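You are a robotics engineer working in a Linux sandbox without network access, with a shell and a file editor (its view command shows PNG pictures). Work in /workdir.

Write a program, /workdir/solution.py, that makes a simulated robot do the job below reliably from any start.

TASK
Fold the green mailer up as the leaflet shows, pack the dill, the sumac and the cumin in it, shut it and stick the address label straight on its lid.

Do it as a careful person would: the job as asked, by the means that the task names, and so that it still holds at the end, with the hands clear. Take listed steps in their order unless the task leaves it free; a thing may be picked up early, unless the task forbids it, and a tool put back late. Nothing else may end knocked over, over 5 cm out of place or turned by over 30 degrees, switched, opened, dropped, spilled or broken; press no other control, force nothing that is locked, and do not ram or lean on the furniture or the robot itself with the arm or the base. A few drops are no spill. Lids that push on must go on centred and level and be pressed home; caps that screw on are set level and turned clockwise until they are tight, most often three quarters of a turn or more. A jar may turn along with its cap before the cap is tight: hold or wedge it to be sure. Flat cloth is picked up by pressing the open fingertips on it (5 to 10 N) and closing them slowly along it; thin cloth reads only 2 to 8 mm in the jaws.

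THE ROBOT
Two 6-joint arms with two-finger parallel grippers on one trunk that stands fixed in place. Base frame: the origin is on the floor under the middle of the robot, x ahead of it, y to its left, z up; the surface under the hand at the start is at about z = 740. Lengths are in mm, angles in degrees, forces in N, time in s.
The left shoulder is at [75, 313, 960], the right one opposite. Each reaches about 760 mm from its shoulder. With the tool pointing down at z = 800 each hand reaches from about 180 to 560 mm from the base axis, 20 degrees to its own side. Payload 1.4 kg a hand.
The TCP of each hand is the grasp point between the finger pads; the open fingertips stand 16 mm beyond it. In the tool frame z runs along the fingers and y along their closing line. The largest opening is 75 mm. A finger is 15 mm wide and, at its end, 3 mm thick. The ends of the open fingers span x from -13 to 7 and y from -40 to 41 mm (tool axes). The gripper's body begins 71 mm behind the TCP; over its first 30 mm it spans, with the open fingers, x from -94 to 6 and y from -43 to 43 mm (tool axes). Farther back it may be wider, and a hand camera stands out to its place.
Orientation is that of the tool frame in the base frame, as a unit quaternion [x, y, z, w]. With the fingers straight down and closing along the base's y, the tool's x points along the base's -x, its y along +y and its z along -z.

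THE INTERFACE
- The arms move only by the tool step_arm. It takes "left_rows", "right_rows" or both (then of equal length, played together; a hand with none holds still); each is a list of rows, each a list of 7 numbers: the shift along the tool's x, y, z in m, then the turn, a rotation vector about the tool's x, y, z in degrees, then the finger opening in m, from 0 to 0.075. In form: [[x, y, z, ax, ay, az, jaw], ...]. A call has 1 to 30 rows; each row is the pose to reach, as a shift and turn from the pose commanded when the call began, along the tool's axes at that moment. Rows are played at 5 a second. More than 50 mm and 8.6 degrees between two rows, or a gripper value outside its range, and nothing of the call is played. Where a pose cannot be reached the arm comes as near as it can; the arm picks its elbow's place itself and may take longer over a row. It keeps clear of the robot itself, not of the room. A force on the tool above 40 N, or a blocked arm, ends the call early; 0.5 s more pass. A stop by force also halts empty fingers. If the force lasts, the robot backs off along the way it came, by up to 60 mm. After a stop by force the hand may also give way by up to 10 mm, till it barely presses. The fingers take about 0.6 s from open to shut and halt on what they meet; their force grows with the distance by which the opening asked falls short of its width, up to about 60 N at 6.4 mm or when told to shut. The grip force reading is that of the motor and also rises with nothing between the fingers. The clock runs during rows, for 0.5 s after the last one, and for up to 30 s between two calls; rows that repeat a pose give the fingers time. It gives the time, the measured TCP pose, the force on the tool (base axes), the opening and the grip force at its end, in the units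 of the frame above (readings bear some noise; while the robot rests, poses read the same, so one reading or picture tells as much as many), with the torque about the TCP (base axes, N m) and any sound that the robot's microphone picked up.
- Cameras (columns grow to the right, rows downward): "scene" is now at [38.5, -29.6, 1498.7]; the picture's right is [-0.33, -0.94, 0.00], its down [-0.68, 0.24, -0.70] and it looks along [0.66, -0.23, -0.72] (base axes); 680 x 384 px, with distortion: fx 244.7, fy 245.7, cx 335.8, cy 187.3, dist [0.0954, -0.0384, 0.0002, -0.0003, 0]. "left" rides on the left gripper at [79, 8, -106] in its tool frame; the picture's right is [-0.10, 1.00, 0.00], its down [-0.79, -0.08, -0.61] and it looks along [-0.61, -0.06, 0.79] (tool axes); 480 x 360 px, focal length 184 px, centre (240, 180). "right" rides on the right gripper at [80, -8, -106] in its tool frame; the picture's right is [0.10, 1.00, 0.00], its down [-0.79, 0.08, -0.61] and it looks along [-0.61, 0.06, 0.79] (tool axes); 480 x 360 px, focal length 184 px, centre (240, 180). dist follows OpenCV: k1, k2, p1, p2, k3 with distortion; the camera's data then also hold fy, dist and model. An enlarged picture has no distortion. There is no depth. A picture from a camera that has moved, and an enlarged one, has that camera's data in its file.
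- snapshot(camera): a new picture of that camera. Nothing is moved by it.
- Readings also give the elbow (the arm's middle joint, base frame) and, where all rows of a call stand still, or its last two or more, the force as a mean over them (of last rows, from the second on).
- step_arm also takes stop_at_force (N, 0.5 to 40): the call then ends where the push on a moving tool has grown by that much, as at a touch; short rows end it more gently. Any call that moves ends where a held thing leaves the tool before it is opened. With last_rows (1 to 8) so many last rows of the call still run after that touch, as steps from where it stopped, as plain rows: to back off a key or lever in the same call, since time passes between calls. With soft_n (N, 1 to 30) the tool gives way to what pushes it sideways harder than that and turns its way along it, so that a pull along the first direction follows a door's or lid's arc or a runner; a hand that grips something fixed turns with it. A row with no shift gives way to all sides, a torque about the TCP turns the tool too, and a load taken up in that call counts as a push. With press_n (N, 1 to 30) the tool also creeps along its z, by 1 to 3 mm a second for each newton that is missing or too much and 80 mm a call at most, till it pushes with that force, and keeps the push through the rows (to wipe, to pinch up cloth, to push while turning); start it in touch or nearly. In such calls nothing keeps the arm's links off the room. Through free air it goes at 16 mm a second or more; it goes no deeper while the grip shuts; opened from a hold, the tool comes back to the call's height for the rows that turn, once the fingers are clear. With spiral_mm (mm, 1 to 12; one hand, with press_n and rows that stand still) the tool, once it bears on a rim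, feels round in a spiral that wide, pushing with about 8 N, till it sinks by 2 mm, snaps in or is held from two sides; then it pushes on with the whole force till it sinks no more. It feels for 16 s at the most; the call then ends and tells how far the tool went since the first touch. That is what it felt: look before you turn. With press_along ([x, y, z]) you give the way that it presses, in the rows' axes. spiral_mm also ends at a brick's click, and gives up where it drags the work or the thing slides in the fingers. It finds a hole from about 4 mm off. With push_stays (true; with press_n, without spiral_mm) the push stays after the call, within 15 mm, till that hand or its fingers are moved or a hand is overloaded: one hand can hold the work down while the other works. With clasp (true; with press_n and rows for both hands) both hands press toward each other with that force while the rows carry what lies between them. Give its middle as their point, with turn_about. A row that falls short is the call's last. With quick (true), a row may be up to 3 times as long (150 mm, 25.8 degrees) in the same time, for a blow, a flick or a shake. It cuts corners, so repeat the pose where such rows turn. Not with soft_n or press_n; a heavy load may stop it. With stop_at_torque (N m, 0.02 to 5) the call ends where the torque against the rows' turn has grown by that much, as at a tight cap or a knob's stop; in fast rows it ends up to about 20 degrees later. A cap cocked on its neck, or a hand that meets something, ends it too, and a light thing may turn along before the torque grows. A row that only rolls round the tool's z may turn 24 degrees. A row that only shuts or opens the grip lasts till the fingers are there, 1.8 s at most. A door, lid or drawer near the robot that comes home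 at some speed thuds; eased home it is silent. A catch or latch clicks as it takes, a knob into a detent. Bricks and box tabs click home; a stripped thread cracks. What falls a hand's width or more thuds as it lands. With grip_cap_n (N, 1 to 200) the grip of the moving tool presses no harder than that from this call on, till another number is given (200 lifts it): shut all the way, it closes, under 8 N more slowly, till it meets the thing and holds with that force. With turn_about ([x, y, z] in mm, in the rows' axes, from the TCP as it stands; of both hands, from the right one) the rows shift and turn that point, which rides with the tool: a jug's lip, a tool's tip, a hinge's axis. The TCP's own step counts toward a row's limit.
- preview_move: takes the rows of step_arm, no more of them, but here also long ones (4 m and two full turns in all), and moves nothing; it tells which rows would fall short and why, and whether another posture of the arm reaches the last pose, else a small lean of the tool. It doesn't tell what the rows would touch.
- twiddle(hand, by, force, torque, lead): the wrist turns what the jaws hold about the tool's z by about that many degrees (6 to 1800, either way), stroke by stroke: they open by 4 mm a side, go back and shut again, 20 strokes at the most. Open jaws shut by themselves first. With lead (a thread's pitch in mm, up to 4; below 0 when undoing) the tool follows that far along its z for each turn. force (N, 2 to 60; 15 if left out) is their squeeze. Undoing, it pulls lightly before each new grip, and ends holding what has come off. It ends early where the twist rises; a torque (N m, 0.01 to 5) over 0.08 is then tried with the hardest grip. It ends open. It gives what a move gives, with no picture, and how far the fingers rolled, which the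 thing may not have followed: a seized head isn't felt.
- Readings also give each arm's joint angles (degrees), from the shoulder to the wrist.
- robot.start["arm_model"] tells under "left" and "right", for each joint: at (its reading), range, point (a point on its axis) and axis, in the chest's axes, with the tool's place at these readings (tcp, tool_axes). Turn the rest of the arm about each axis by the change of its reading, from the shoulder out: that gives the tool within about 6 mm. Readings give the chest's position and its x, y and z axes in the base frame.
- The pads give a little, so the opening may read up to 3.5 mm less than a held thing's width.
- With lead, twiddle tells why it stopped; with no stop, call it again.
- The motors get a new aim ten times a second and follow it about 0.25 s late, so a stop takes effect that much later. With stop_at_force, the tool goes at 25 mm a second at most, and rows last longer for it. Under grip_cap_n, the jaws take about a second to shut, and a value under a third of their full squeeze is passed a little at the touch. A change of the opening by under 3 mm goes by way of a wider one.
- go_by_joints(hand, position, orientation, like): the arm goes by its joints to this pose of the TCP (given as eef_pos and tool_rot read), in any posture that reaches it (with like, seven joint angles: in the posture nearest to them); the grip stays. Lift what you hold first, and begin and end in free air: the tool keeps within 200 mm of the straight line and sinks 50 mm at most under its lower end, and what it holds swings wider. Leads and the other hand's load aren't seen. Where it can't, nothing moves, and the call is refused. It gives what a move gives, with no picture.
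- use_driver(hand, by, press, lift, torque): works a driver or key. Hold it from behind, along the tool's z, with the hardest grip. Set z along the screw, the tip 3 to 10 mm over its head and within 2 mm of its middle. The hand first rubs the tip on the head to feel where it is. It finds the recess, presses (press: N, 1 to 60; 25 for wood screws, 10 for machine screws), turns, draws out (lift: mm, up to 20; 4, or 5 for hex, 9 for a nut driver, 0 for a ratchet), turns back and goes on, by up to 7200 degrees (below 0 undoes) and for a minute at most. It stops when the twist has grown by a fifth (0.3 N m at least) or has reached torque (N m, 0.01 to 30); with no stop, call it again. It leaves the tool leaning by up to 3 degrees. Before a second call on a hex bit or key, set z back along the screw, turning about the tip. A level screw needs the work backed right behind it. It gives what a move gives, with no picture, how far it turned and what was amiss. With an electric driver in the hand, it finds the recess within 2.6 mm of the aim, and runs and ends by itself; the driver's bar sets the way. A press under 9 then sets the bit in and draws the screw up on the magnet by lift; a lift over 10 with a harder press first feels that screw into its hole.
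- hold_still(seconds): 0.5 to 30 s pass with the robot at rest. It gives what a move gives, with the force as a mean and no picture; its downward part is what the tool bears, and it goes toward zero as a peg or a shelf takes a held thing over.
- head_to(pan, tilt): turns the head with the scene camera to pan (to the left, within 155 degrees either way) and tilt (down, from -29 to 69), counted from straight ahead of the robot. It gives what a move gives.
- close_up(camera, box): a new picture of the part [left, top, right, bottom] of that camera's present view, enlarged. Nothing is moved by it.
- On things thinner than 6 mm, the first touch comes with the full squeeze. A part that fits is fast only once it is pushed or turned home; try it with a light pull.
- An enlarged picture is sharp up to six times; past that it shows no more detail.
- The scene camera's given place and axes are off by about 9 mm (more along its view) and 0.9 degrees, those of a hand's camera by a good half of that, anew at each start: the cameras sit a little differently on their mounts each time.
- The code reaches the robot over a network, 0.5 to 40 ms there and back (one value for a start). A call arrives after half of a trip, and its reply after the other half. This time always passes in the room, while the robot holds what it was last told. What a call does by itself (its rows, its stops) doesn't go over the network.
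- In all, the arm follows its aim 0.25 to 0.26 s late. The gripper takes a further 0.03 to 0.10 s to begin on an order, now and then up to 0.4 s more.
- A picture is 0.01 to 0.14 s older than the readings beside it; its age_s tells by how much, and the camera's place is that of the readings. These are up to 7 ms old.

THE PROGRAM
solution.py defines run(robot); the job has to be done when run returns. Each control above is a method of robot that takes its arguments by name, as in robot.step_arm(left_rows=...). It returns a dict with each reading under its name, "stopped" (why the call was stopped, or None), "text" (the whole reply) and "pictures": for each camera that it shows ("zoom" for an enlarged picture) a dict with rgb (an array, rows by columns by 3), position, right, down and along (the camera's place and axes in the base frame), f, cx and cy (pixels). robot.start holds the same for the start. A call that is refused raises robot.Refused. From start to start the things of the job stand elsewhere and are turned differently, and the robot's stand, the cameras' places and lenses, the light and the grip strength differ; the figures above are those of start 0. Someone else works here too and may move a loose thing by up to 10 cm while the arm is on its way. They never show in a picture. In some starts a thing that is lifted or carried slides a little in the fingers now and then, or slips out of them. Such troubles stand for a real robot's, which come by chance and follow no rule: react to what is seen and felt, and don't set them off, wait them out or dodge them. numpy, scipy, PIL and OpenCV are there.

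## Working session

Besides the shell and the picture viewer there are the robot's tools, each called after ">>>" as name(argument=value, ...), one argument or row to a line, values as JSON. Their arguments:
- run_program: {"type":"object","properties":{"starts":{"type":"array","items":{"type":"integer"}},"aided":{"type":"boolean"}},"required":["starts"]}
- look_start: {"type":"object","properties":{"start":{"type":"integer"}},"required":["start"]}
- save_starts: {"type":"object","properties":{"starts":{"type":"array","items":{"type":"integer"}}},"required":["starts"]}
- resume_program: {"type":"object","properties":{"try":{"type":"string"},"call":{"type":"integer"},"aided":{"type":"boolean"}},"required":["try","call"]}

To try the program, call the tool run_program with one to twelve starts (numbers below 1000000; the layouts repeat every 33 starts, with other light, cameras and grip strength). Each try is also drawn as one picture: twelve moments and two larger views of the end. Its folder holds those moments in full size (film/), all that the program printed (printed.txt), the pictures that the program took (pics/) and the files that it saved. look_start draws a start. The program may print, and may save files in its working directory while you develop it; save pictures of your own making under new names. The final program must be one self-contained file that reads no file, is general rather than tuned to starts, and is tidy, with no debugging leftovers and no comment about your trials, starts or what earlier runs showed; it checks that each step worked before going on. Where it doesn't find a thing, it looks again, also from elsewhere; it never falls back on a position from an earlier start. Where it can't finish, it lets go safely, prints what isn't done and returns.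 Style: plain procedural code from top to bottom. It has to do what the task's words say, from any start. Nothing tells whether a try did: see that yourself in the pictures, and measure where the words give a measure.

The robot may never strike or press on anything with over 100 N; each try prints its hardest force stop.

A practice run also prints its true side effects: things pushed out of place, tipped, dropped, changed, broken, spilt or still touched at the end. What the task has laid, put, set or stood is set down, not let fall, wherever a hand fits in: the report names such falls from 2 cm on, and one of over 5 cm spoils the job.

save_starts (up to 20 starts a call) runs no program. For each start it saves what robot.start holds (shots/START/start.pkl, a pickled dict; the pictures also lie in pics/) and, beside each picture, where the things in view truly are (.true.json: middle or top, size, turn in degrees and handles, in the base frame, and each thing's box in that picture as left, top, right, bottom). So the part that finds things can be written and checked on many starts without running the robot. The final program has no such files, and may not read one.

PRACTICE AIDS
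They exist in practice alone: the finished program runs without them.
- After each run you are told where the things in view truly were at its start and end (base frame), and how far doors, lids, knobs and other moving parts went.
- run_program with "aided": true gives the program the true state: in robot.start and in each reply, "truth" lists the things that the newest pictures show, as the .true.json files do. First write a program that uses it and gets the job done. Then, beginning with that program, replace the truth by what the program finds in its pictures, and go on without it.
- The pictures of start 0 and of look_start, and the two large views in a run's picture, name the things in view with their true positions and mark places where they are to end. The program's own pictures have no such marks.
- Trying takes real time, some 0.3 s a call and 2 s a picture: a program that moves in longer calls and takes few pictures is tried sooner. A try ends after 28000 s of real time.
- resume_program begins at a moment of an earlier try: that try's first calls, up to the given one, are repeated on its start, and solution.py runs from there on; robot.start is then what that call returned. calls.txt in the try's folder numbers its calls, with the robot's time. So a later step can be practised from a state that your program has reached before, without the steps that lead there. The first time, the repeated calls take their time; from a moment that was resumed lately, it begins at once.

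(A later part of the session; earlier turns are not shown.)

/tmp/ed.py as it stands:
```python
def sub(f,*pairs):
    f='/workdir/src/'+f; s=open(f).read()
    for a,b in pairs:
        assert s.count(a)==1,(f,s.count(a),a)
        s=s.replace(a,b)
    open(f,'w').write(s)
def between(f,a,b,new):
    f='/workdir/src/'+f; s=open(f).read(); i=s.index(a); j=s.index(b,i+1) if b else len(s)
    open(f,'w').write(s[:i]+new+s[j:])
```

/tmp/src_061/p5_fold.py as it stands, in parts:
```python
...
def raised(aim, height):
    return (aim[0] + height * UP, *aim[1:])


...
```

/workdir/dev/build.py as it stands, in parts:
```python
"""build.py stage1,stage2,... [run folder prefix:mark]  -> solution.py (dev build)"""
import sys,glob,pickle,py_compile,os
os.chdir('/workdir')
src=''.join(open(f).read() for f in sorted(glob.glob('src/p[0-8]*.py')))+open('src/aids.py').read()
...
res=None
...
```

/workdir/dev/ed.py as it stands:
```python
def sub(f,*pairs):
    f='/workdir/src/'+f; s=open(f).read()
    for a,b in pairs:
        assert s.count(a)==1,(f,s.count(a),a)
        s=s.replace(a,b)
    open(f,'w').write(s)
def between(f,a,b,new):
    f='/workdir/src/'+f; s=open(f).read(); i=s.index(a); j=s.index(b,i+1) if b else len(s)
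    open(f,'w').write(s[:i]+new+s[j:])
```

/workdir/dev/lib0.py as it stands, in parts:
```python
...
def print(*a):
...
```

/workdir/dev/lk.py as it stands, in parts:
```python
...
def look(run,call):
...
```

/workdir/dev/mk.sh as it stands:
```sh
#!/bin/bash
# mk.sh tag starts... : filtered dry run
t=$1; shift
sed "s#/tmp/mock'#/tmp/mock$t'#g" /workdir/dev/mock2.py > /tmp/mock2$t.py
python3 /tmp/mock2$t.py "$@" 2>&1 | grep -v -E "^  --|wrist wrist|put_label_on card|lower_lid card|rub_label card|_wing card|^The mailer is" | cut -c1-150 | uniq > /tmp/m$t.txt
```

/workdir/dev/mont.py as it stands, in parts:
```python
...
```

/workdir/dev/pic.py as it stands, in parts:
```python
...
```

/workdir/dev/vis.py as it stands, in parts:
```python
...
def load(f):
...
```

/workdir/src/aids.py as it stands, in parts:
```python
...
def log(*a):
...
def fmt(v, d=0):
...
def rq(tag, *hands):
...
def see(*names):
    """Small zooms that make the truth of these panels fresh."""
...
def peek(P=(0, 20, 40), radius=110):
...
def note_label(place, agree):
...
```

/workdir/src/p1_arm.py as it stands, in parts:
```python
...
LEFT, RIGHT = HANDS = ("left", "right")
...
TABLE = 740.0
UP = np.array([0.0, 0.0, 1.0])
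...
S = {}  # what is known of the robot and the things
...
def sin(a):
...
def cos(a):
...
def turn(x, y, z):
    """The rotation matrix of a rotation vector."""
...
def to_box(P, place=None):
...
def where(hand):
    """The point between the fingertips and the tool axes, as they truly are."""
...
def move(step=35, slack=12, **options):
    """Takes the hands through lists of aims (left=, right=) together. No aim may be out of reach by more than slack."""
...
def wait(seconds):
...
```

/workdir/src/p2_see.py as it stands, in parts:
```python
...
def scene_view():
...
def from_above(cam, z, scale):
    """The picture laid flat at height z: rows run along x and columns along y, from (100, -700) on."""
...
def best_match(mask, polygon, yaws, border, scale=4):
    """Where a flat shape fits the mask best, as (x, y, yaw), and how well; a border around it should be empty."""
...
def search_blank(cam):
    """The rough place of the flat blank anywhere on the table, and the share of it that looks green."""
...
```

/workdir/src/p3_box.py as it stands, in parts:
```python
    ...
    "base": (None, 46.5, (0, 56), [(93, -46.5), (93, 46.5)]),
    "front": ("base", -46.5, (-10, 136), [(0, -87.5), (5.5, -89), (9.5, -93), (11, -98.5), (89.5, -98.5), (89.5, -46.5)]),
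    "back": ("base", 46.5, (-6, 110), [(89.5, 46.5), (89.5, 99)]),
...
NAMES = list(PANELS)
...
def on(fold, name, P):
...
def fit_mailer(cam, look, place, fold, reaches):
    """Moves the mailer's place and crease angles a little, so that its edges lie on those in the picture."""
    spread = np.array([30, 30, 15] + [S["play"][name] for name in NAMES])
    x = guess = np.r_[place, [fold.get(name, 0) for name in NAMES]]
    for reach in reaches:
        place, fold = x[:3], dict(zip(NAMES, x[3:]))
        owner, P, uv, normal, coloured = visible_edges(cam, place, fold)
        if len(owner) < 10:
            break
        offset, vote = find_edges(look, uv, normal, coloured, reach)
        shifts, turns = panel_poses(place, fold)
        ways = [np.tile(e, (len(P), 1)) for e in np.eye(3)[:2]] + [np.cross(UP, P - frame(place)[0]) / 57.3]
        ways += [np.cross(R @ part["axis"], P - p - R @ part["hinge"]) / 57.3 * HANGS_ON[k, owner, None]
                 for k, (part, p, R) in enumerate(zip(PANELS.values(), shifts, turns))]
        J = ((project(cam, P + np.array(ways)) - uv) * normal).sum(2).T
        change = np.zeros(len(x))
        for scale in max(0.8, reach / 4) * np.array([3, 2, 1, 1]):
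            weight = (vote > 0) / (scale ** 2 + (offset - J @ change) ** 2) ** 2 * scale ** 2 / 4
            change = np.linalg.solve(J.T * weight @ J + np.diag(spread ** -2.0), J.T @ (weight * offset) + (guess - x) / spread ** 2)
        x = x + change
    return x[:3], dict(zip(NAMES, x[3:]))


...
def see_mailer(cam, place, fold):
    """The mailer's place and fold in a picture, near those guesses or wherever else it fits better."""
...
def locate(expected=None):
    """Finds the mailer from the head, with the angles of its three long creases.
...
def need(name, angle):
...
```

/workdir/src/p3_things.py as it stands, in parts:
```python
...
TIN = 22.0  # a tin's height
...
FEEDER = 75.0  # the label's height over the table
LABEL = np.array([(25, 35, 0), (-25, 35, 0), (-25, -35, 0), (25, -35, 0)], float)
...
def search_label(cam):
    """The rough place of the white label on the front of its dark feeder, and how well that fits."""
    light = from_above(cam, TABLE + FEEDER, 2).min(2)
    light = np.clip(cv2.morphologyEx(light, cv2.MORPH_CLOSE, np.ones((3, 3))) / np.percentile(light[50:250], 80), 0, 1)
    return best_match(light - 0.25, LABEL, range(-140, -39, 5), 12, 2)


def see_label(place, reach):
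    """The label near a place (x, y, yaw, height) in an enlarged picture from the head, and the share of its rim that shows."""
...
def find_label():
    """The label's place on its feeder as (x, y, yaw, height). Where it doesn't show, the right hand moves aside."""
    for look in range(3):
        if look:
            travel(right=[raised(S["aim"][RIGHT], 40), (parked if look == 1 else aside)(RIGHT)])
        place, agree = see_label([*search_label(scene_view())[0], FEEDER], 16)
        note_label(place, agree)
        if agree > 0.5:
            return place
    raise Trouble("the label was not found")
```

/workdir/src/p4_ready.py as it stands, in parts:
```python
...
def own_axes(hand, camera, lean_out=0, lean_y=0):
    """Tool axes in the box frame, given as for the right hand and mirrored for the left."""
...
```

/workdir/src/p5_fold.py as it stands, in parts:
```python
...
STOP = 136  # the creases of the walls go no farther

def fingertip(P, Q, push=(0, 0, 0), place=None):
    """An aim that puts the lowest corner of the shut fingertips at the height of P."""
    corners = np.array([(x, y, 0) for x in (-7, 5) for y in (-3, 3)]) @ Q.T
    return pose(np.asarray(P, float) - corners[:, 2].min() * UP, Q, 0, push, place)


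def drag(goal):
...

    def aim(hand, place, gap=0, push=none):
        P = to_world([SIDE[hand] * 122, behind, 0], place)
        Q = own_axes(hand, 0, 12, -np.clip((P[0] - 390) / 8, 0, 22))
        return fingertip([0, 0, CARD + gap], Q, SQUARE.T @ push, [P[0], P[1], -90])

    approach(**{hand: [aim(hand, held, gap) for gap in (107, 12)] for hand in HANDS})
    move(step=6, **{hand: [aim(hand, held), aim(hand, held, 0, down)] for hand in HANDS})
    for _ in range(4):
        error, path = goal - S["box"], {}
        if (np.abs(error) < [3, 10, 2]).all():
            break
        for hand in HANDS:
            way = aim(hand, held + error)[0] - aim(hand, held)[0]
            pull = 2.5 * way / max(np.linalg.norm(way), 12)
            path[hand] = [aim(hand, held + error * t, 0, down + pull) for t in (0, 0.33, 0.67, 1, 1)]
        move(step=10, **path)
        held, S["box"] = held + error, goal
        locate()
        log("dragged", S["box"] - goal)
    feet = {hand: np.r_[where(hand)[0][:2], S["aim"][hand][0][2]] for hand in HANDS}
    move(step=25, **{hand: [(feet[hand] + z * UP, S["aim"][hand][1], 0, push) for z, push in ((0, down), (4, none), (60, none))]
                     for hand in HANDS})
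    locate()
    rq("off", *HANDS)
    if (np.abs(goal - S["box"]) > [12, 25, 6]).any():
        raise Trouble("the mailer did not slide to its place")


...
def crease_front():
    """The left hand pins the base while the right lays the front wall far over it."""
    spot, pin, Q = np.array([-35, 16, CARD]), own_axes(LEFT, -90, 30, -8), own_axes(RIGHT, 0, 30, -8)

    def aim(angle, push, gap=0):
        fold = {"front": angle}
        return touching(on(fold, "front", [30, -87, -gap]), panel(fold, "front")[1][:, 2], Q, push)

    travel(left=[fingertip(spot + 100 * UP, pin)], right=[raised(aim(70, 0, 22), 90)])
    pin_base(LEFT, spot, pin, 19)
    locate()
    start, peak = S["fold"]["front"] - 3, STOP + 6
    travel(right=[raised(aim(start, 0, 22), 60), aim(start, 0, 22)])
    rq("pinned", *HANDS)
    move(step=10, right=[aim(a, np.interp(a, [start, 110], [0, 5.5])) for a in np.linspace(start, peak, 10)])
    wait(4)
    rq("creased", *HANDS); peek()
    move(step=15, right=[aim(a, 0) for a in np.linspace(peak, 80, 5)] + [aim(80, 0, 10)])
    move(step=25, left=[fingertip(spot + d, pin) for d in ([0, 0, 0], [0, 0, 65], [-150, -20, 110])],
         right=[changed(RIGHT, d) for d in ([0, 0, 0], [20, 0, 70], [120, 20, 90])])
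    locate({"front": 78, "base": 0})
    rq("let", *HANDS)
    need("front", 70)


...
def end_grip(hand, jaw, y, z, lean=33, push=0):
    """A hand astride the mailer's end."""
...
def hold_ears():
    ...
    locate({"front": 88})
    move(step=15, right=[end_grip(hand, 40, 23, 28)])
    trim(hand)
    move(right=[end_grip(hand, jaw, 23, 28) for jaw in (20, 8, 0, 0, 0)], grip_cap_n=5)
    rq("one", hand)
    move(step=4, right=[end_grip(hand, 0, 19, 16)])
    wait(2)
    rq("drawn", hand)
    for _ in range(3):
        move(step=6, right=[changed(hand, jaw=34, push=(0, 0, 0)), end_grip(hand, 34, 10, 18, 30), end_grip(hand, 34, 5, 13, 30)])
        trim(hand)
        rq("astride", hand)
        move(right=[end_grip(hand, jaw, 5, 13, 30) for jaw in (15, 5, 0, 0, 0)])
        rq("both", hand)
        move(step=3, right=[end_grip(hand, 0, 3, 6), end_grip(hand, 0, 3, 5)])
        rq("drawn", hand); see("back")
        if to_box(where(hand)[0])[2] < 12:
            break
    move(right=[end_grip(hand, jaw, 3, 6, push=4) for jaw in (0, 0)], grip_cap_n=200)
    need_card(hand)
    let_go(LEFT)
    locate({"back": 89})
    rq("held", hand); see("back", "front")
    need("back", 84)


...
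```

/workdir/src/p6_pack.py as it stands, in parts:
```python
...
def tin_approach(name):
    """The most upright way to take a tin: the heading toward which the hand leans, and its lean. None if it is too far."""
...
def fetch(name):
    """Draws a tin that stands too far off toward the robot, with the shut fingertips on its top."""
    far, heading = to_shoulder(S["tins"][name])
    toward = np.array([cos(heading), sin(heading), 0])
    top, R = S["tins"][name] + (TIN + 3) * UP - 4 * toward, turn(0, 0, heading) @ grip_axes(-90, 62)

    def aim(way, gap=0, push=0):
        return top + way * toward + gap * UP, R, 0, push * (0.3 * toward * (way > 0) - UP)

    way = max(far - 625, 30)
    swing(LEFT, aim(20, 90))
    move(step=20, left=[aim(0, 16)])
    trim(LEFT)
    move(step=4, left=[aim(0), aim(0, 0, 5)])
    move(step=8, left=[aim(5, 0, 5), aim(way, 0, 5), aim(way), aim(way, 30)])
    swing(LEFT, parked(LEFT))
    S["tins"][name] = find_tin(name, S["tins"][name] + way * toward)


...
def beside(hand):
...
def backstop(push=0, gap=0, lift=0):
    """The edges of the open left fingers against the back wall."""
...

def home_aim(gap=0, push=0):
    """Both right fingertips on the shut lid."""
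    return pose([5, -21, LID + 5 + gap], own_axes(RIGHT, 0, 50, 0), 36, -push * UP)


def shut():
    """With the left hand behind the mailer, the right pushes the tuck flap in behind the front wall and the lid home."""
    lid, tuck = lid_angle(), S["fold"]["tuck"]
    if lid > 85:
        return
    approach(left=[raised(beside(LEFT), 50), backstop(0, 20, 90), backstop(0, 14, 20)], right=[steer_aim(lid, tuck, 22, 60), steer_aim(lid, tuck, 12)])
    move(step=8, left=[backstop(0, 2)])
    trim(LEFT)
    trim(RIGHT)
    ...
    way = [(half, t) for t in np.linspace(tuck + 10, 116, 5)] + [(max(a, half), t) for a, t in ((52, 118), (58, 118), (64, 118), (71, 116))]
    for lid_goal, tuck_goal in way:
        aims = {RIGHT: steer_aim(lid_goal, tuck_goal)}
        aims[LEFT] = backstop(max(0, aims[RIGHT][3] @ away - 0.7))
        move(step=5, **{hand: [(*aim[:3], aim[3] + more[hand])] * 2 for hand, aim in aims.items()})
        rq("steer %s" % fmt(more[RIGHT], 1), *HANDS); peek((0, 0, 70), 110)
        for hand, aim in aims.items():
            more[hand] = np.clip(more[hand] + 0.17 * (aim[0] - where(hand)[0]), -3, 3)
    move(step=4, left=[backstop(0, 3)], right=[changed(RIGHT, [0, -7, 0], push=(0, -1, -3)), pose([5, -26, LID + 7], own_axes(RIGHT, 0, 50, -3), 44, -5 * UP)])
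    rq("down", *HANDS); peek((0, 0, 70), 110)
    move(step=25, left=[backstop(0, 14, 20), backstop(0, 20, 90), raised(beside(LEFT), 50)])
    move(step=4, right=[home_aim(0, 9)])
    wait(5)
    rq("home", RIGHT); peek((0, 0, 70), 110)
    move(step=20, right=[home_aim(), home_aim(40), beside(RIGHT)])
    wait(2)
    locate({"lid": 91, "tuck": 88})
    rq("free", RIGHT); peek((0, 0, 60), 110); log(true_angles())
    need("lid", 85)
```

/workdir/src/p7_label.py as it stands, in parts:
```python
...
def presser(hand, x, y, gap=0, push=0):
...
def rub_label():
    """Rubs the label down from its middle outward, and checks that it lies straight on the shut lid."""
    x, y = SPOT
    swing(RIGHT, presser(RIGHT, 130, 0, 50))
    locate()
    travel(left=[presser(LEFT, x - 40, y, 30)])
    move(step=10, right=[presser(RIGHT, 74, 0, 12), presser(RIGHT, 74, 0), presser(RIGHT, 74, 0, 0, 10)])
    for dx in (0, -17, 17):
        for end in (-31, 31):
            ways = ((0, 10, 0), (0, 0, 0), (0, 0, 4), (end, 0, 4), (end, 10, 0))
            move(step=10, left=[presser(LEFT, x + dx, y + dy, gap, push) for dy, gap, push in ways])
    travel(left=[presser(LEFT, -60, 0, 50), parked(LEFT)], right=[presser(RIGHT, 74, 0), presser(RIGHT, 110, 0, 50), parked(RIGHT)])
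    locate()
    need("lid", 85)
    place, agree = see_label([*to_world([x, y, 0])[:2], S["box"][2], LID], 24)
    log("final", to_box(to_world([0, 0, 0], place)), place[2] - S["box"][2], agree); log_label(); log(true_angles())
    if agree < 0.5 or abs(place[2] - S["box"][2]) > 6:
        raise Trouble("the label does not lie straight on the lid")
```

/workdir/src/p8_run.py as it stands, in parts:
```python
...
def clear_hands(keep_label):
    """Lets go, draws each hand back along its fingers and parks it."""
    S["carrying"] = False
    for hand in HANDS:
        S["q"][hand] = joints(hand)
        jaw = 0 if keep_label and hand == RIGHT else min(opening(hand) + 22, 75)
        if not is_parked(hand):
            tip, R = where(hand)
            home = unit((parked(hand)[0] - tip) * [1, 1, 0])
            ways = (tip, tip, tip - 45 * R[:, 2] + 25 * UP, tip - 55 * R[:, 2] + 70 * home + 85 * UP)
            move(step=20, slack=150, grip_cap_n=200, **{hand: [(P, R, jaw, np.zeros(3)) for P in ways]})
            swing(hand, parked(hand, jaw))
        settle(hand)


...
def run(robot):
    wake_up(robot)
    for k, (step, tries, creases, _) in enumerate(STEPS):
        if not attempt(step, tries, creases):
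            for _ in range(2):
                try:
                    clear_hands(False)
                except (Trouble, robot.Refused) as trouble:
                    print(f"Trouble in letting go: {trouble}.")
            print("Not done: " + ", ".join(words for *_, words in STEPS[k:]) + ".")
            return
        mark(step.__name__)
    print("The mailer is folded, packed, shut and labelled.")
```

View /tmp/a.png

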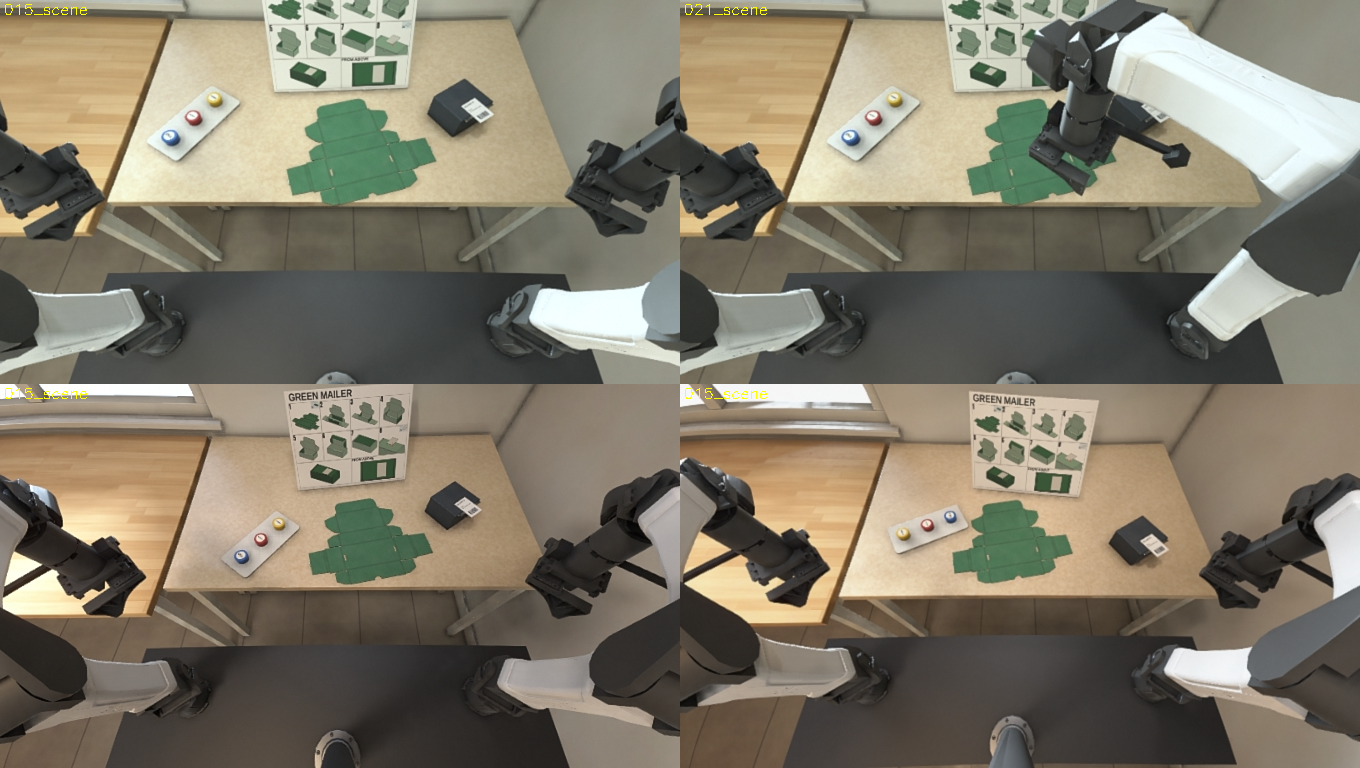

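```bash
cd /workdir; cat > /tmp/e.py <<'EOF'
exec(open('dev/ed.py').read())
sub('p3_things.py',("""    light = np.clip(cv2.morphologyEx(light, cv2.MORPH_CLOSE, np.ones((3, 3))) / np.percentile(light[50:250], 80), 0, 1)
    return best_match(light - 0.25, LABEL, range(-140, -39, 5), 12, 2)""",
"""    light = np.clip(cv2.morphologyEx(light, cv2.MORPH_CLOSE, np.ones((3, 3))) / np.percentile(light[50:250], 80), 0, 1.3)
    feeder = cv2.dilate(cv2.erode(np.uint8(light < 0.55), np.ones((14, 14))), np.ones((75, 75)))
    feeder[:, 320:] = 0
    return best_match((light - 0.25) * feeder + 0.6 * (1 - feeder), LABEL, range(-140, -39, 5), 12, 2)"""))
EOF
python3 /tmp/e.py; cat > dev/tl.py <<'EOF'
exec(open('/workdir/dev/vis.py').read())
import os,multiprocessing as mp
cv2.setNumThreads(1)
LAY=pickle.load(open('/workdir/dev/layouts.pkl','rb'))
def truth(st):
    T=json.load(open(glob.glob('/workdir/shots/%d/pics/*scene.true.json'%st)[0])); T=T['things'] if isinstance(T,dict) else T
    return next((np.array(t['centre'][:2]) for t in T if t['name']=='address label'),None)
def one(a):
    f,st=a; t=truth(st%33) if os.path.exists('/workdir/shots/%d'%(st%33)) else None
    if t is None: return None
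    p,s=search_label(load(f)); return f,np.linalg.norm(p[:2]-t),s,p
jobs=[]
for d in sorted(glob.glob('/workdir/runs/0[56]*_start*')):
    fs=[f for f in sorted(glob.glob(d+'/pics/0[0-2]*_scene.png')) if '000_' not in f]
    if fs and int(d.split('/')[-1][:3])>=56: jobs.append((fs[0],int(d.split('start')[1])))
jobs+=[(f,int(f.split('/')[3])) for f in glob.glob('/workdir/shots/*/pics/*scene.png')]
with mp.Pool(2) as p: R=[r for r in p.map(one,jobs) if r]
for k in ('runs','shots'):
    L=[r for r in R if k in r[0]]; print(k,len(L),'bad',[(r[0].split('/')[3],fmt(r[3]),round(r[2],2)) for r in L if r[1]>35][:20],'min share',min(r[2] for r in L if r[1]<35))
EOF
python3 dev/build.py all; python3 dev/tl.py
```

```text
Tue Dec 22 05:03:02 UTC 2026
runs 48 bad [('058_start0', '[130 -400 -105]', 0.57), ('058_start24', '[134 -608 -90]', 0.44), ('059_start0', '[130 -402 -105]', 0.57), ('059_start24', '[134 -608 -90]', 0.44), ('060_start24', '[134 -608 -90]', 0.45)] min share 0.4968234598636627
shots 33 bad [('3', '[134 -414 -90]', 0.46), ('9', '[582 -676 -90]', 0.46), ('25', '[862 -124 -90]', 0.39), ('13', '[576 -676 -90]', 0.49), ('29', '[560 -676 -90]', 0.49), ('24', '[528 -676 -90]', 0.49), ('0', '[134 -348 -90]', 0.43), ('31', '[492 -676 -90]', 0.45), ('22', '[862 -276 -90]', 0.5), ('18', '[130 -412 -105]', 0.5), ('15', '[510 -676 -90]', 0.49), ('4', '[134 -338 -90]', 0.46)] min share 0.4821024537086487
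```

```bash
cd /workdir; cat > /tmp/e.py <<'EOF'
exec(open('dev/ed.py').read())
between('p3_things.py','def search_label','def see_label','''def search_label(cam):
    """The rough place of the white label on the front of its dark feeder, right of the mailer, and how well that fits."""
    light = from_above(cam, TABLE + FEEDER, 2).min(2)
    light = np.clip(cv2.morphologyEx(light, cv2.MORPH_CLOSE, np.ones((3, 3))) / np.percentile(light[50:250], 80), 0, 1)
    light[:55] = light[:, 320:] = 0.7
    return best_match(light - 0.25, LABEL, range(-140, -39, 5), 12, 2, LABEL * [2.2, 1.6, 0] + [0, 47, 0])


''')
between('p2_see.py','def best_match','        _, share, _, (column, row)','''def best_match(mask, polygon, yaws, border, scale=4, beside=None):
    """Where a flat shape fits the mask best, as (x, y, yaw), and how well.

    A border around it should be empty, and so should the polygon beside it.
    """
    polygons = [polygon, polygon if beside is None else beside]
    half = int(np.linalg.norm(np.vstack(polygons), axis=1).max() + border) // scale + 2
    mask, best = cv2.copyMakeBorder(mask.astype(np.float32), *[half] * 4, cv2.BORDER_CONSTANT), (None, -np.inf)
    for yaw in yaws:
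        shape, empty = np.zeros((2, 2 * half + 1, 2 * half + 1), np.float32)
        for image, corners in zip((shape, empty), polygons):
            corners = (corners @ turn(0, 0, yaw).T)[:, 1::-1] / scale + half
            cv2.fillPoly(image, [np.round(corners * 16).astype(np.int32)], 1, shift=4)
        weights = (2 * shape - np.maximum(cv2.dilate(shape, np.ones((2 * border // scale + 1,) * 2)), 0.35 * empty)) / shape.sum()
''')
EOF
python3 /tmp/e.py;  python3 dev/build.py all; python3 dev/tl.py
```

```text
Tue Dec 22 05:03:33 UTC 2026
runs 48 bad [('058_start0', '[862 672 -90]', 0.22), ('058_start12', '[862 -676 -90]', 0.32), ('058_start13', '[862 -676 -90]', 0.26), ('058_start18', '[862 -676 -90]', 0.24), ('058_start29', '[488 -688 -120]', 0.31), ('058_start3', '[862 -180 -90]', 0.24), ('059_start0', '[862 672 -90]', 0.22), ('059_start12', '[862 -676 -90]', 0.32), ('059_start13', '[862 -676 -90]', 0.26), ('059_start18', '[862 -676 -90]', 0.24), ('059_start29', '[488 -688 -120]', 0.31), ('059_start3', '[486 -692 -125]', 0.24), ('060_start12', '[862 -676 -90]', 0.32), ('060_start13', '[862 -676 -90]', 0.26), ('060_start18', '[862 -676 -90]', 0.24), ('060_start29', '[488 -680 -100]', 0.3), ('060_start3', '[488 -694 -125]', 0.24), ('061_start12', '[862 -676 -90]', 0.31), ('061_start18', '[862 -676 -90]', 0.25), ('061_start29', '[862 -88 -90]', 0.27)] min share 0.2376323938369751
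shots 33 bad [('3', '[862 -676 -90]', 0.25), ('8', '[172 -676 -90]', 0.38), ('26', '[358 -584 -140]', 0.4), ('9', '[240 -676 -90]', 0.23), ('25', '[300 -676 -90]', 0.27), ('13', '[862 672 -90]', 0.22), ('14', '[724 -152 -105]', 0.26), ('19', '[862 -200 -90]', 0.26), ('29', '[172 -676 -90]', 0.31), ('24', '[232 -676 -90]', 0.25), ('0', '[862 672 -90]', 0.22), ('31', '[862 672 -90]', 0.22), ('22', '[862 -270 -90]', 0.27), ('20', '[862 -676 -90]', 0.26), ('10', '[172 -676 -90]', 0.38), ('18', '[862 -676 -90]', 0.27), ('15', '[862 -676 -90]', 0.22), ('12', '[360 -588 -140]', 0.4), ('4', '[862 -676 -90]', 0.25)] min share 0.3047955334186554
```

```bash
cd /workdir; cat > /tmp/v.py <<'EOF'
exec(open('/workdir/dev/tl.py').read().split('def one')[0])
ims=[]
for run in ('061_start12','061_start18','062_start29','062_start0','058_start3','062_start24'):
    f=[f for f in sorted(glob.glob('/workdir/runs/%s/pics/0[0-2]*_scene.png'%run)) if '000_' not in f][0]
    t=truth(int(run.split('start')[1])); cam=load(f); light=from_above(cam,TABLE+FEEDER,2).min(2)
    L=cv2.morphologyEx(light,cv2.MORPH_CLOSE,np.ones((3,3))); n=np.percentile(L[50:250],80); r,c=int((t[0]-100)/2),int((t[1]+700)/2)
    print(run,n,L[r-10:r+10,c-8:c+8].mean(),L[r+25:r+35,c:c+8].mean(),np.median(L[r-10:r+10,c+70:c+90]))
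    ims.append(np.clip(L[max(r-70,0):r+90,c-80:c+80],0,255).astype(np.uint8)[:160])
cv2.imwrite('/tmp/a.png',cv2.resize(np.hstack([cv2.resize(i,(160,160)) for i in ims]),None,fx=1.4,fy=1.4))
EOF
python3 /tmp/v.py
```

```text
061_start12 164.0 222.40312 79.35 97.0
061_start18 169.0 200.92813 131.1625 151.0
062_start29 130.0 164.6125 48.4375 111.0
062_start0 150.0 155.4375 108.3375 116.0
058_start3 156.0 212.5875 66.7375 161.0
062_start24 156.0 178.28125 58.2625 128.0
```

View /tmp/a.png

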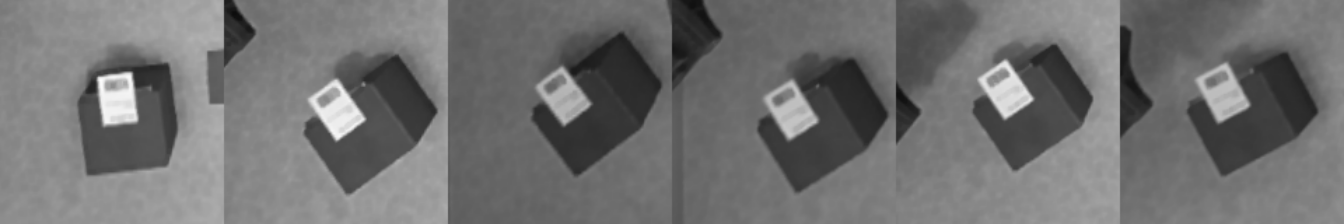

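```bash
cd /workdir; cat > /tmp/e.py <<'EOF'
exec(open('dev/ed.py').read())
between('p3_things.py','def search_label','def see_label','''def search_label(cam):
    """The rough place of the white label on the front of its dark feeder, right of the mailer, and how well that fits."""
    light = cv2.morphologyEx(from_above(cam, TABLE + FEEDER, 2).min(2), cv2.MORPH_CLOSE, np.ones((5, 5))) + 1
    light = np.clip(np.log(light / np.percentile(light[140:280, 100:320], 60)), -0.5, 0.3)
    light[:60] = light[:, 320:] = 0
    return best_match(light, LABEL, range(-140, -39, 5), 12, 2, LABEL * [2.2, 1.6, 0] + [0, 47, 0])


''')
sub('p2_see.py',("""        weights = (2 * shape - np.maximum(cv2.dilate(shape, np.ones((2 * border // scale + 1,) * 2)), 0.35 * empty)) / shape.sum()
""","""        around = np.maximum(cv2.dilate(shape, np.ones((2 * border // scale + 1,) * 2)), 0.35 * empty) - shape
        weights = shape / shape.sum() - around / around.sum()
"""))
EOF
python3 /tmp/e.py;  python3 dev/build.py all; grep -n "def search_blank" -A8 src/p2_see.py; cat >> dev/tl.py <<'EOF'
def two(a):
    f,st=a; T=json.load(open(glob.glob('/workdir/shots/%d/pics/*scene.true.json'%(st%33))[0])); T=T['things'] if isinstance(T,dict) else T
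    t=next(t for t in T if t['name']=='green mailer'); p,s=search_blank(load(f)); return f,np.linalg.norm(p[:2]-t['centre'][:2]),abs(p[2]-t['yaw']),s
if len(sys.argv)>1:
    with mp.Pool(2) as p: R=p.map(two,[j for j in jobs if 'runs' in j[0]])
    print('blank',np.max([r[1:3] for r in R],0),min(r[3] for r in R))
EOF
python3 dev/tl.py b
```

```text
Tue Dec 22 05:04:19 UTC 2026
240:def search_blank(cam):
241-    """The rough place of the flat blank anywhere on the table, and the share of it that looks green."""
242-    top = from_above(cam, TABLE, 4)
243-    green = greenness(top)
244-    table = np.median(green[top[..., 1] > 60])
245-    return best_match((green > table + 0.16) & (top[..., 1] > 30), blank_polygon(), range(-180, 180, 4), 16)
246-
247-
248-def find_table_edge(cam, near):
runs 48 bad [] min share 0.3524007797241211
shots 33 bad [('3', '[566 -436 -130]', 0.45), ('9', '[658 -234 -40]', 0.38), ('25', '[586 -612 -135]', 0.39), ('13', '[794 -174 -50]', 0.32), ('19', '[618 -588 -130]', 0.47), ('29', '[704 -406 -40]', 0.44), ('0', '[774 -196 -85]', 0.39), ('31', '[854 -292 -40]', 0.36), ('22', '[450 -166 -100]', 0.49), ('10', '[734 -166 -40]', 0.44), ('15', '[620 -176 -40]', 0.42), ('4', '[674 -176 -40]', 0.4)] min share 0.4009595513343811
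blank [24.2  2. ] 0.8717405796051025
```

```bash
cd /workdir; W=250 python3 dev/st.py 062 pack 20 | grep -v UNREACH | cut -c1-250;  W=220 python3 dev/st.py 062 put_label_on..rub_label 22 24 20| grep -v -E "UNREACH|^\{" | cut -c1-220
```

```text
## start20 pack from 316
dill [771 366 748] 0.83 e[-3 -3 0] | sumac [692 338 748] 0.70 e[-2 -3 0] | cumin [613 309 748] 0.77 e[-2 -3 0] | sumac [697 341 748] 0.56 e[3 0 0]
#327 tin L[-321 312 19] e[-2 7 4] F[1 -5 2] op40.6 g59
#333 set L[54 7 18] e[3 4 2] F[0 0 1] op40.6 g60 | sumac [405 -18 743] 0.64 e[0 0 0] | cumin [616 311 748] 0.68 e[1 -1 0]
#344 tin L[-291 226 14] e[-1 5 0] F[0 3 2] op40.6 g60
#348 set L[5 8 14] e[4 4 3] F[1 0 2] op40.6 g60 | cumin [405 24 743] 0.85 e[1 0 0] | dill [739 378 748] 0.09 e[-12 10 0] | dill [748 365 748] 0.84 e[-2 -3 0] | dill [735 364 748] 0.77 e[-1 -3 0]
TROUBLE #371 pack the dill is out of reach | dill [734 364 748] 0.83 e[-2 -3 0] | sumac [406 -18 743] 0.64 e[1 0 0] | cumin [405 24 743] 0.85 e[1 0 0] | dill [724 363 748] 0.83 e[-2 -3 0] | dill [726 367 748] 0.63 e[0 1 0]
#394 tin L[-348 337 15] e[0 4 -1] F[1 1 0] op40.9 g59
#400 set L[-43 4 16] e[2 0 -1] F[1 0 1] op40.9 g59 | dill [401 73 743] 0.70 e[1 0 0]
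## start20 put_label_on from 544
label [444 -340 -93 75] 1.00 e[0 3]
label [444.2 -340.3 -92.8 75] 0 50
seen [442.3 -344.2 -92.1 76.9] 1.0
seen [442.9 -345.4 -92.4 77.1] 0.9
#555 pinched R[370 10 84] e[1 2 1] F[0 0 0] | label [369 32 83] yaw -3.0 tilt 1 z [75 90] 
#557 peeled R[371 16 139] e[1 -2 -3] F[-1 1 -2] | label [369 33 124] yaw -3.0 tilt 43 z [100 148] 
in hand [-1.1 -3.2 -1 -2.7] 0.9 | label [57 5 109] yaw 59.0 tilt 30 z [91 127] 
grip (0, 50, array([0 , 3.2, 1])) | label [18 10 88] yaw 0.0 tilt 43 z [65 112] 
#567 laid R[20 -20 63] e[0 0 0] F[0 1 3] | label [19 3 63] yaw 1.0 tilt 2 z [55 71] 
#570 pinned L[19 21 58] e[0 1 -1] F[-1 2 11] R[20 -20 63] e[0 0 0] F[0 0 2] | label [19 3 63] yaw 1.0 tilt 3 z [54 71] 
#573 drawn L[19 21 58] e[0 1 -1] F[-1 1 8] R[25 -48 63] e[4 -3 -3] F[-3 2 -3] op6.1 g0 | label [20 0 55] yaw 1.0 tilt 1 z [54 56] 
final [19 0.8 0] 0.2 0.8 | label [19 2 54] yaw 0.0 tilt 3 z [52 56] 
## start22 put_label_on from 668
label [341 -434 -98 75] 1.00 e[3 4]
turned [433.1 5.2 -75.7]
turned [437.3 6 -74.1]
label [341.2 -434.5 -98.4 75] 180 45
seen [340 -437.4 -98.2 77.7] 1.0
seen [340.7 -436.4 -98.2 77.2] 1.0
#687 pinched R[393 -229 87] e[2 3 4] F[-3 -1 4] | box[437 6 -75] | label [405 -208 83] yaw -24.0 tilt 0 z [75 92] 
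#689 peeled R[394 -223 143] e[-1 0 0] F[0 1 -2] | label [404 -209 122] yaw -24.0 tilt 47 z [96 148] 
in hand [1.9 0.6 -0.1 -2.6] 0.9 | label [44 -2 105] yaw 36.0 tilt 31 z [87 123] 
grip (180, 60, array([-2 , -0.6, 0.1])) | label [18 8 82] yaw 0.0 tilt 33 z [63 101] 
#697 laid R[18 -24 65] e[1 1 2] F[0 0 3] | label [20 5 63] yaw 0.0 tilt 2 z [56 70] 
#700 pinned L[19 19 58] e[0 -1 -1] F[-5 -3 9] R[18 -23 65] e[1 1 2] F[1 0 3] | label [20 5 62] yaw 0.0 tilt 7 z [54 69] 
#703 drawn L[19 19 58] e[0 -1 -1] F[-4 -2 10] R[17 -49 69] e[0 0 3] F[-1 2 -3] op6.8 g0 | label [20 2 56] yaw 0.0 tilt 5 z [54 58] | look#718 208/12 lid:92/102
final [19.4 13.4 0] 1.2 0.7 | label [19 14 60] yaw 0.0 tilt 7 z [56 65] 
## start24 put_label_on from 600
label [331 -431 -63 75] 0.92 e[-2 3]
turned [420.8 3.5 -77.6]
turned [425.5 5.4 -74.9]
label [330.6 -431.1 -62.6 75] 180 45
seen [328.4 -436.7 -61.9 78.1] 1.0
seen [329.8 -435 -61.7 78] 1.0
#619 pinched R[405 -223 86] e[1 3 2] F[-3 -3 6] | box[426 6 -74] | label [398 -198 83] yaw 12.0 tilt 0 z [75 91] 
#621 peeled R[401 -217 144] e[-2 0 0] F[0 1 -2] | label [395 -198 124] yaw 12.0 tilt 47 z [98 150] 
in hand [-4.3 -5.6 -0.7 -4.2] 0.8 | label [43 -5 103] yaw 34.0 tilt 31 z [85 121] 
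grip (180, 60, array([3.6, 5.6, 0.7])) | label [20 12 81] yaw 0.0 tilt 33 z [62 100] 
#629 laid R[24 -17 65] e[0 1 2] F[0 -1 3] | label [23 8 60] yaw -1.0 tilt 4 z [54 66] 
#632 pinned L[18 19 58] e[-1 -1 -1] F[-2 -2 8] R[24 -17 65] e[0 1 2] F[0 0 1] | label [24 7 60] yaw -1.0 tilt 3 z [54 66] 
#635 drawn L[18 18 57] e[-1 -2 -2] F[-2 -2 8] R[23 -42 67] e[-1 1 1] F[0 2 -4] op6.7 g0 | label [24 4 54] yaw 0.0 tilt 3 z [52 56] 
final [24.3 5.8 0] -0.8 0.8 | label [24 7 54] yaw 0.0 tilt 3 z [52 56] 
```

```bash
cd /workdir; tail -5 runs/062_start22/log.txt | cut -c1-420; python3 dev/pic.py 062 22 3 0.66 701 704 707 718 719; ls runs/062_start22/film
```

```text
    look#718 208/12 lid:92/102
final [19.4 13.4  0. ] 1.2 0.7
     label [19 14 60] yaw 0.0 tilt 7 z [56 65] 
{'liw': 97.0, 'lwt': 82.1, 'low': 89.5, 'rfe': 89.4, 'row': 89.4, 'rwt': 83.1, 'fw': 88.9, 'lfe': 89.4, 'lbe': 89.4, 'riw': 96.1, 'rbe': 89.4, 'bw': 81.1, 'lwg': 88.8, 'lid': 101.9, 'tuck': 76.2, 'rwg': 88.8}
=== MARK rub_label 719 t997
['756_zoom.png', '760_zoom.png', '764_zoom.png', '774_zoom.png', '775_zoom.png']
00_0s.png
01_21s.png
02_55s.png
03_107s.png
04_156s.png
05_248s.png
06_344s.png
07_506s.png
08_593s.png
09_735s.png
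10_862s.png
11_998s.png
```

View /tmp/a.png

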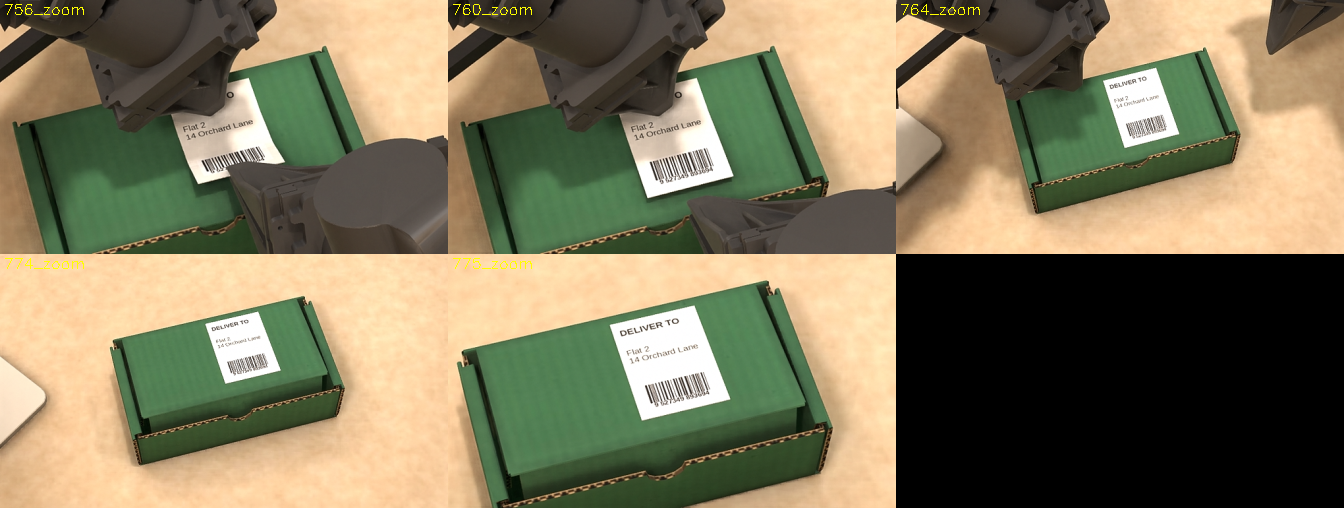

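```bash
cd /workdir; cat > /tmp/e.py <<'EOF'
exec(open('dev/ed.py').read())
sub('p3_box.py',
('"front": ("base", -46.5, (-10, 136),','"front": ("base", -46.5, (-10, 96),'),
("""    spread = np.array([30, 30, 15] + [S["play"][name] for name in NAMES])
    x = guess""","""    spread = np.array([30, 30, 15] + [S["play"][name] for name in NAMES], float)
    spread[3] = spread[3] if fold["base"] > 7 else 0.01
    x = guess"""),
("""        x = x + change
    return x[:3]""","""        x = x + change
        x[3:5] = np.clip(x[3:5], [0, -10], [60, 96])
    return x[:3]"""),
)
sub('p3_things.py',
('''def search_label(cam):
    """The rough place of the white label on the front of its dark feeder, right of the mailer, and how well that fits."""''',
'''def search_label(cam):
    """The three likeliest places of the white label on the front of its dark feeder, right of the mailer."""'''),
("""    return best_match(light, LABEL, range(-140, -39, 5), 12, 2, LABEL * [2.2, 1.6, 0] + [0, 47, 0])
""","""    for _ in range(3):
        place = best_match(light, LABEL, range(-140, -39, 5), 12, 2, LABEL * [2.2, 1.6, 0] + [0, 47, 0])[0]
        yield place
        cv2.circle(light, (int(place[1] + 700) // 2, int(place[0] - 100) // 2), 22, -0.2, -1)
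"""),
("""        place, agree = see_label([*search_label(scene_view())[0], FEEDER], 16)
        note_label(place, agree)
        if agree > 0.5:
            return place
""","""        for rough in search_label(scene_view()):
            place, agree = see_label([*rough, FEEDER], 16)
            note_label(place, agree)
            if agree > 0.6:
                return place
"""))
sub('p8_run.py',
("""            move(step=20, slack=150, grip_cap_n=200, **{hand: [(P, R, jaw, np.zeros(3)) for P in ways]})
""","""            move(step=20, slack=150, grip_cap_n=200, **{hand: [(P, R, jaw, np.zeros(3)) for P in ways[:2 if tip[2] > TABLE + 200 else 4]]})
"""))
sub('p5_fold.py',
("""    start, peak = S["fold"]["front"] - 3, STOP + 6""","""    start, peak = min(S["fold"]["front"] - 3, 57), STOP + 6"""),
("""        move(step=3, right=[end_grip(hand, 0, 3, 6), end_grip(hand, 0, 3, 5)])
        rq("drawn", hand); see("back")
        if to_box(where(hand)[0])[2] < 12:
            break
""","""        push = np.clip(S["reply"]["right_grip_force"] - 3, 0, 16)
        move(step=3, right=[end_grip(hand, 0, 3, 6, push=push / 2), end_grip(hand, 0, 3, 5, push=push)])
        rq("drawn", hand); see("back")
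        locate({"back": 87})
        if S["fold"]["back"] > 83.5:
            break
"""),
("""    need("back", 84)""","""    need("back", 76)"""))
sub('p6_pack.py',
("""    top, R = S["tins"][name] + (TIN + 3) * UP - 4 * toward,""","""    top, R = S["tins"][name] + (TIN + 3) * UP - 6 * toward,"""),
("""    move(step=4, left=[aim(0), aim(0, 0, 5)])
    move(step=8, left=[aim(5, 0, 5), aim(way, 0, 5), aim(way), aim(way, 30)])
""","""    move(step=4, left=[aim(0), aim(0, 0, 8)])
    rq("fetch", LEFT); peek(to_box(top), 80)
    move(step=8, left=[aim(5, 0, 8), aim(way / 2, 0, 8)])
    rq("fetch", LEFT); peek(to_box(top), 80)
    move(step=8, left=[aim(way, 0, 8), aim(way), aim(way, 30)])
"""),
("""    for _ in range(2):
        if tin_approach(name) is None:""","""    for _ in range(4):
        if tin_approach(name) is None:"""))
between('p6_pack.py','def home_aim','def shut','''def home_aim(lid, lean, jaw, push, gap=0):
    """The rear right finger on the middle of the lid, with the front finger opened away from the tuck flap."""
    P = on({"back": 90, "lid": lid}, "lid", [5, 146, 0]) + (gap - 0.4 * push) * UP
    return fingertip(P - (jaw / 2 + 1) * np.array([0, cos(lean), sin(lean)]), own_axes(RIGHT, 0, 50, -lean), -push * UP, jaw=jaw)


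''')
between('p6_pack.py','    move(step=4, left=[backstop(0, 3)]','    wait(2)\n    locate({"lid": 91','''    move(step=2.5, left=[backstop(0, 1)], right=[home_aim(*way) for way in ((68, 17, 52, 4), (73, 9, 60, 6))])
    rq("open", *HANDS); peek((0, 0, 70), 110)
    move(step=4, left=[backstop(0, 3)], right=[home_aim(84, 3, 60, 9)])
    rq("down", *HANDS); peek((0, 0, 70), 110)
    move(step=25, left=[backstop(0, 14, 20), backstop(0, 20, 90), raised(beside(LEFT), 50)])
    move(step=4, right=[home_aim(91, 0, 60, 12)])
    wait(5)
    rq("home", RIGHT); peek((0, 0, 70), 110)
    move(step=20, right=[home_aim(91, 0, 60, 0), home_aim(91, 0, 60, 0, 40), beside(RIGHT)])
''')
sub('p5_fold.py',
('''def fingertip(P, Q, push=(0, 0, 0), place=None):
    """An aim that puts the lowest corner of the shut fingertips at the height of P."""''','''def fingertip(P, Q, push=(0, 0, 0), place=None, jaw=0):
    """An aim that puts the lowest corner of the fingertips, were they shut, at the height of P."""'''),
("corners[:, 2].min() * UP, Q, 0, push, place)","corners[:, 2].min() * UP, Q, jaw, push, place)"))
sub('p7_label.py',
('''    """Rubs the label down from its middle outward, and checks that it lies straight on the shut lid."""''',
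'''    """Rubs the label down toward the front, which keeps the lid home, and checks that it lies straight on the shut lid."""'''),
("""    for dx in (0, -17, 17):
        for end in (-31, 31):
            ways = ((0, 10, 0), (0, 0, 0), (0, 0, 4), (end, 0, 4), (end, 10, 0))
            move(step=10, left=[presser(LEFT, x + dx, y + dy, gap, push) for dy, gap, push in ways])
""","""    for dx in (0, -17, 17):
        ways = ((30, 12, 0), (30, 0, 0), (30, 0, 5), (30, 0, 5), (-33, 0, 4), (-33, 0, 0), (-33, 12, 0))
        move(step=8, left=[presser(LEFT, x + dx, y + dy, gap, push) for dy, gap, push in ways])
        rq("rubbed", *HANDS)
"""),
("""    locate()
    need("lid", 85)
    place""","""    locate()
    need("back", 86)
    need("lid", 85)
    place"""))
EOF
python3 /tmp/e.py; sed -i 's/p,s=search_label(load(f))/p,s=next(search_label(load(f))),1/' dev/tl.py; python3 dev/build.py all; dev/mk.sh b 20; cat /tmp/mb.txt | head -20; cat > /tmp/v.py <<'EOF'
exec(open('/workdir/dev/lk.py').read().split("if __name__")[0])
for c,exp in ((126,{'front':60,'base':0}),(130,{}),(137,{'front':78,'base':0}),(147,{'back':79})):
    cam,L=look('062_start0',c); f=dict(L['fold'],base=0,front=60)
    if c>126: f['back']=46
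    for g in (f,dict(f,**exp)):
        r=see_mailer(cam,L['box'],g); print(c,r[:2],fmt(r[2]),{k:round(v) for k,v in r[3].items() if abs(v)>1.5})
EOF
python3 /tmp/v.py
```

```text
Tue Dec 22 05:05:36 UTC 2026
START 20
call 159 pack hands (8.7, 'Lbody', 'table') row 5
call 160 pack hands (8.6, 'Lbody', 'table') row 0
call 161 pack hands (8.6, 'Lbody', 'table') row 0
calls 257 clock 606
126 (np.int64(127), np.int64(12)) [375 13 -90] {'front': 61, 'back': 43, 'lid': 3}
126 (np.int64(127), np.int64(12)) [375 13 -90] {'front': 61, 'back': 43, 'lid': 3}
130 (np.int64(105), np.int64(0)) [375 13 -90] {'front': 61, 'back': 45, 'lid': 2}
130 (np.int64(105), np.int64(0)) [375 13 -90] {'front': 61, 'back': 45, 'lid': 2}
137 (np.int64(184), np.int64(1)) [375 13 -90] {'front': 58, 'back': 44, 'lid': 2}
137 (np.int64(184), np.int64(1)) [375 13 -90] {'front': 58, 'back': 44, 'lid': 2}
147 (np.int64(183), np.int64(4)) [375 13 -90] {'front': 58, 'back': 79, 'lid': 3}
147 (np.int64(183), np.int64(4)) [375 13 -90] {'front': 58, 'back': 79, 'lid': 3}
```

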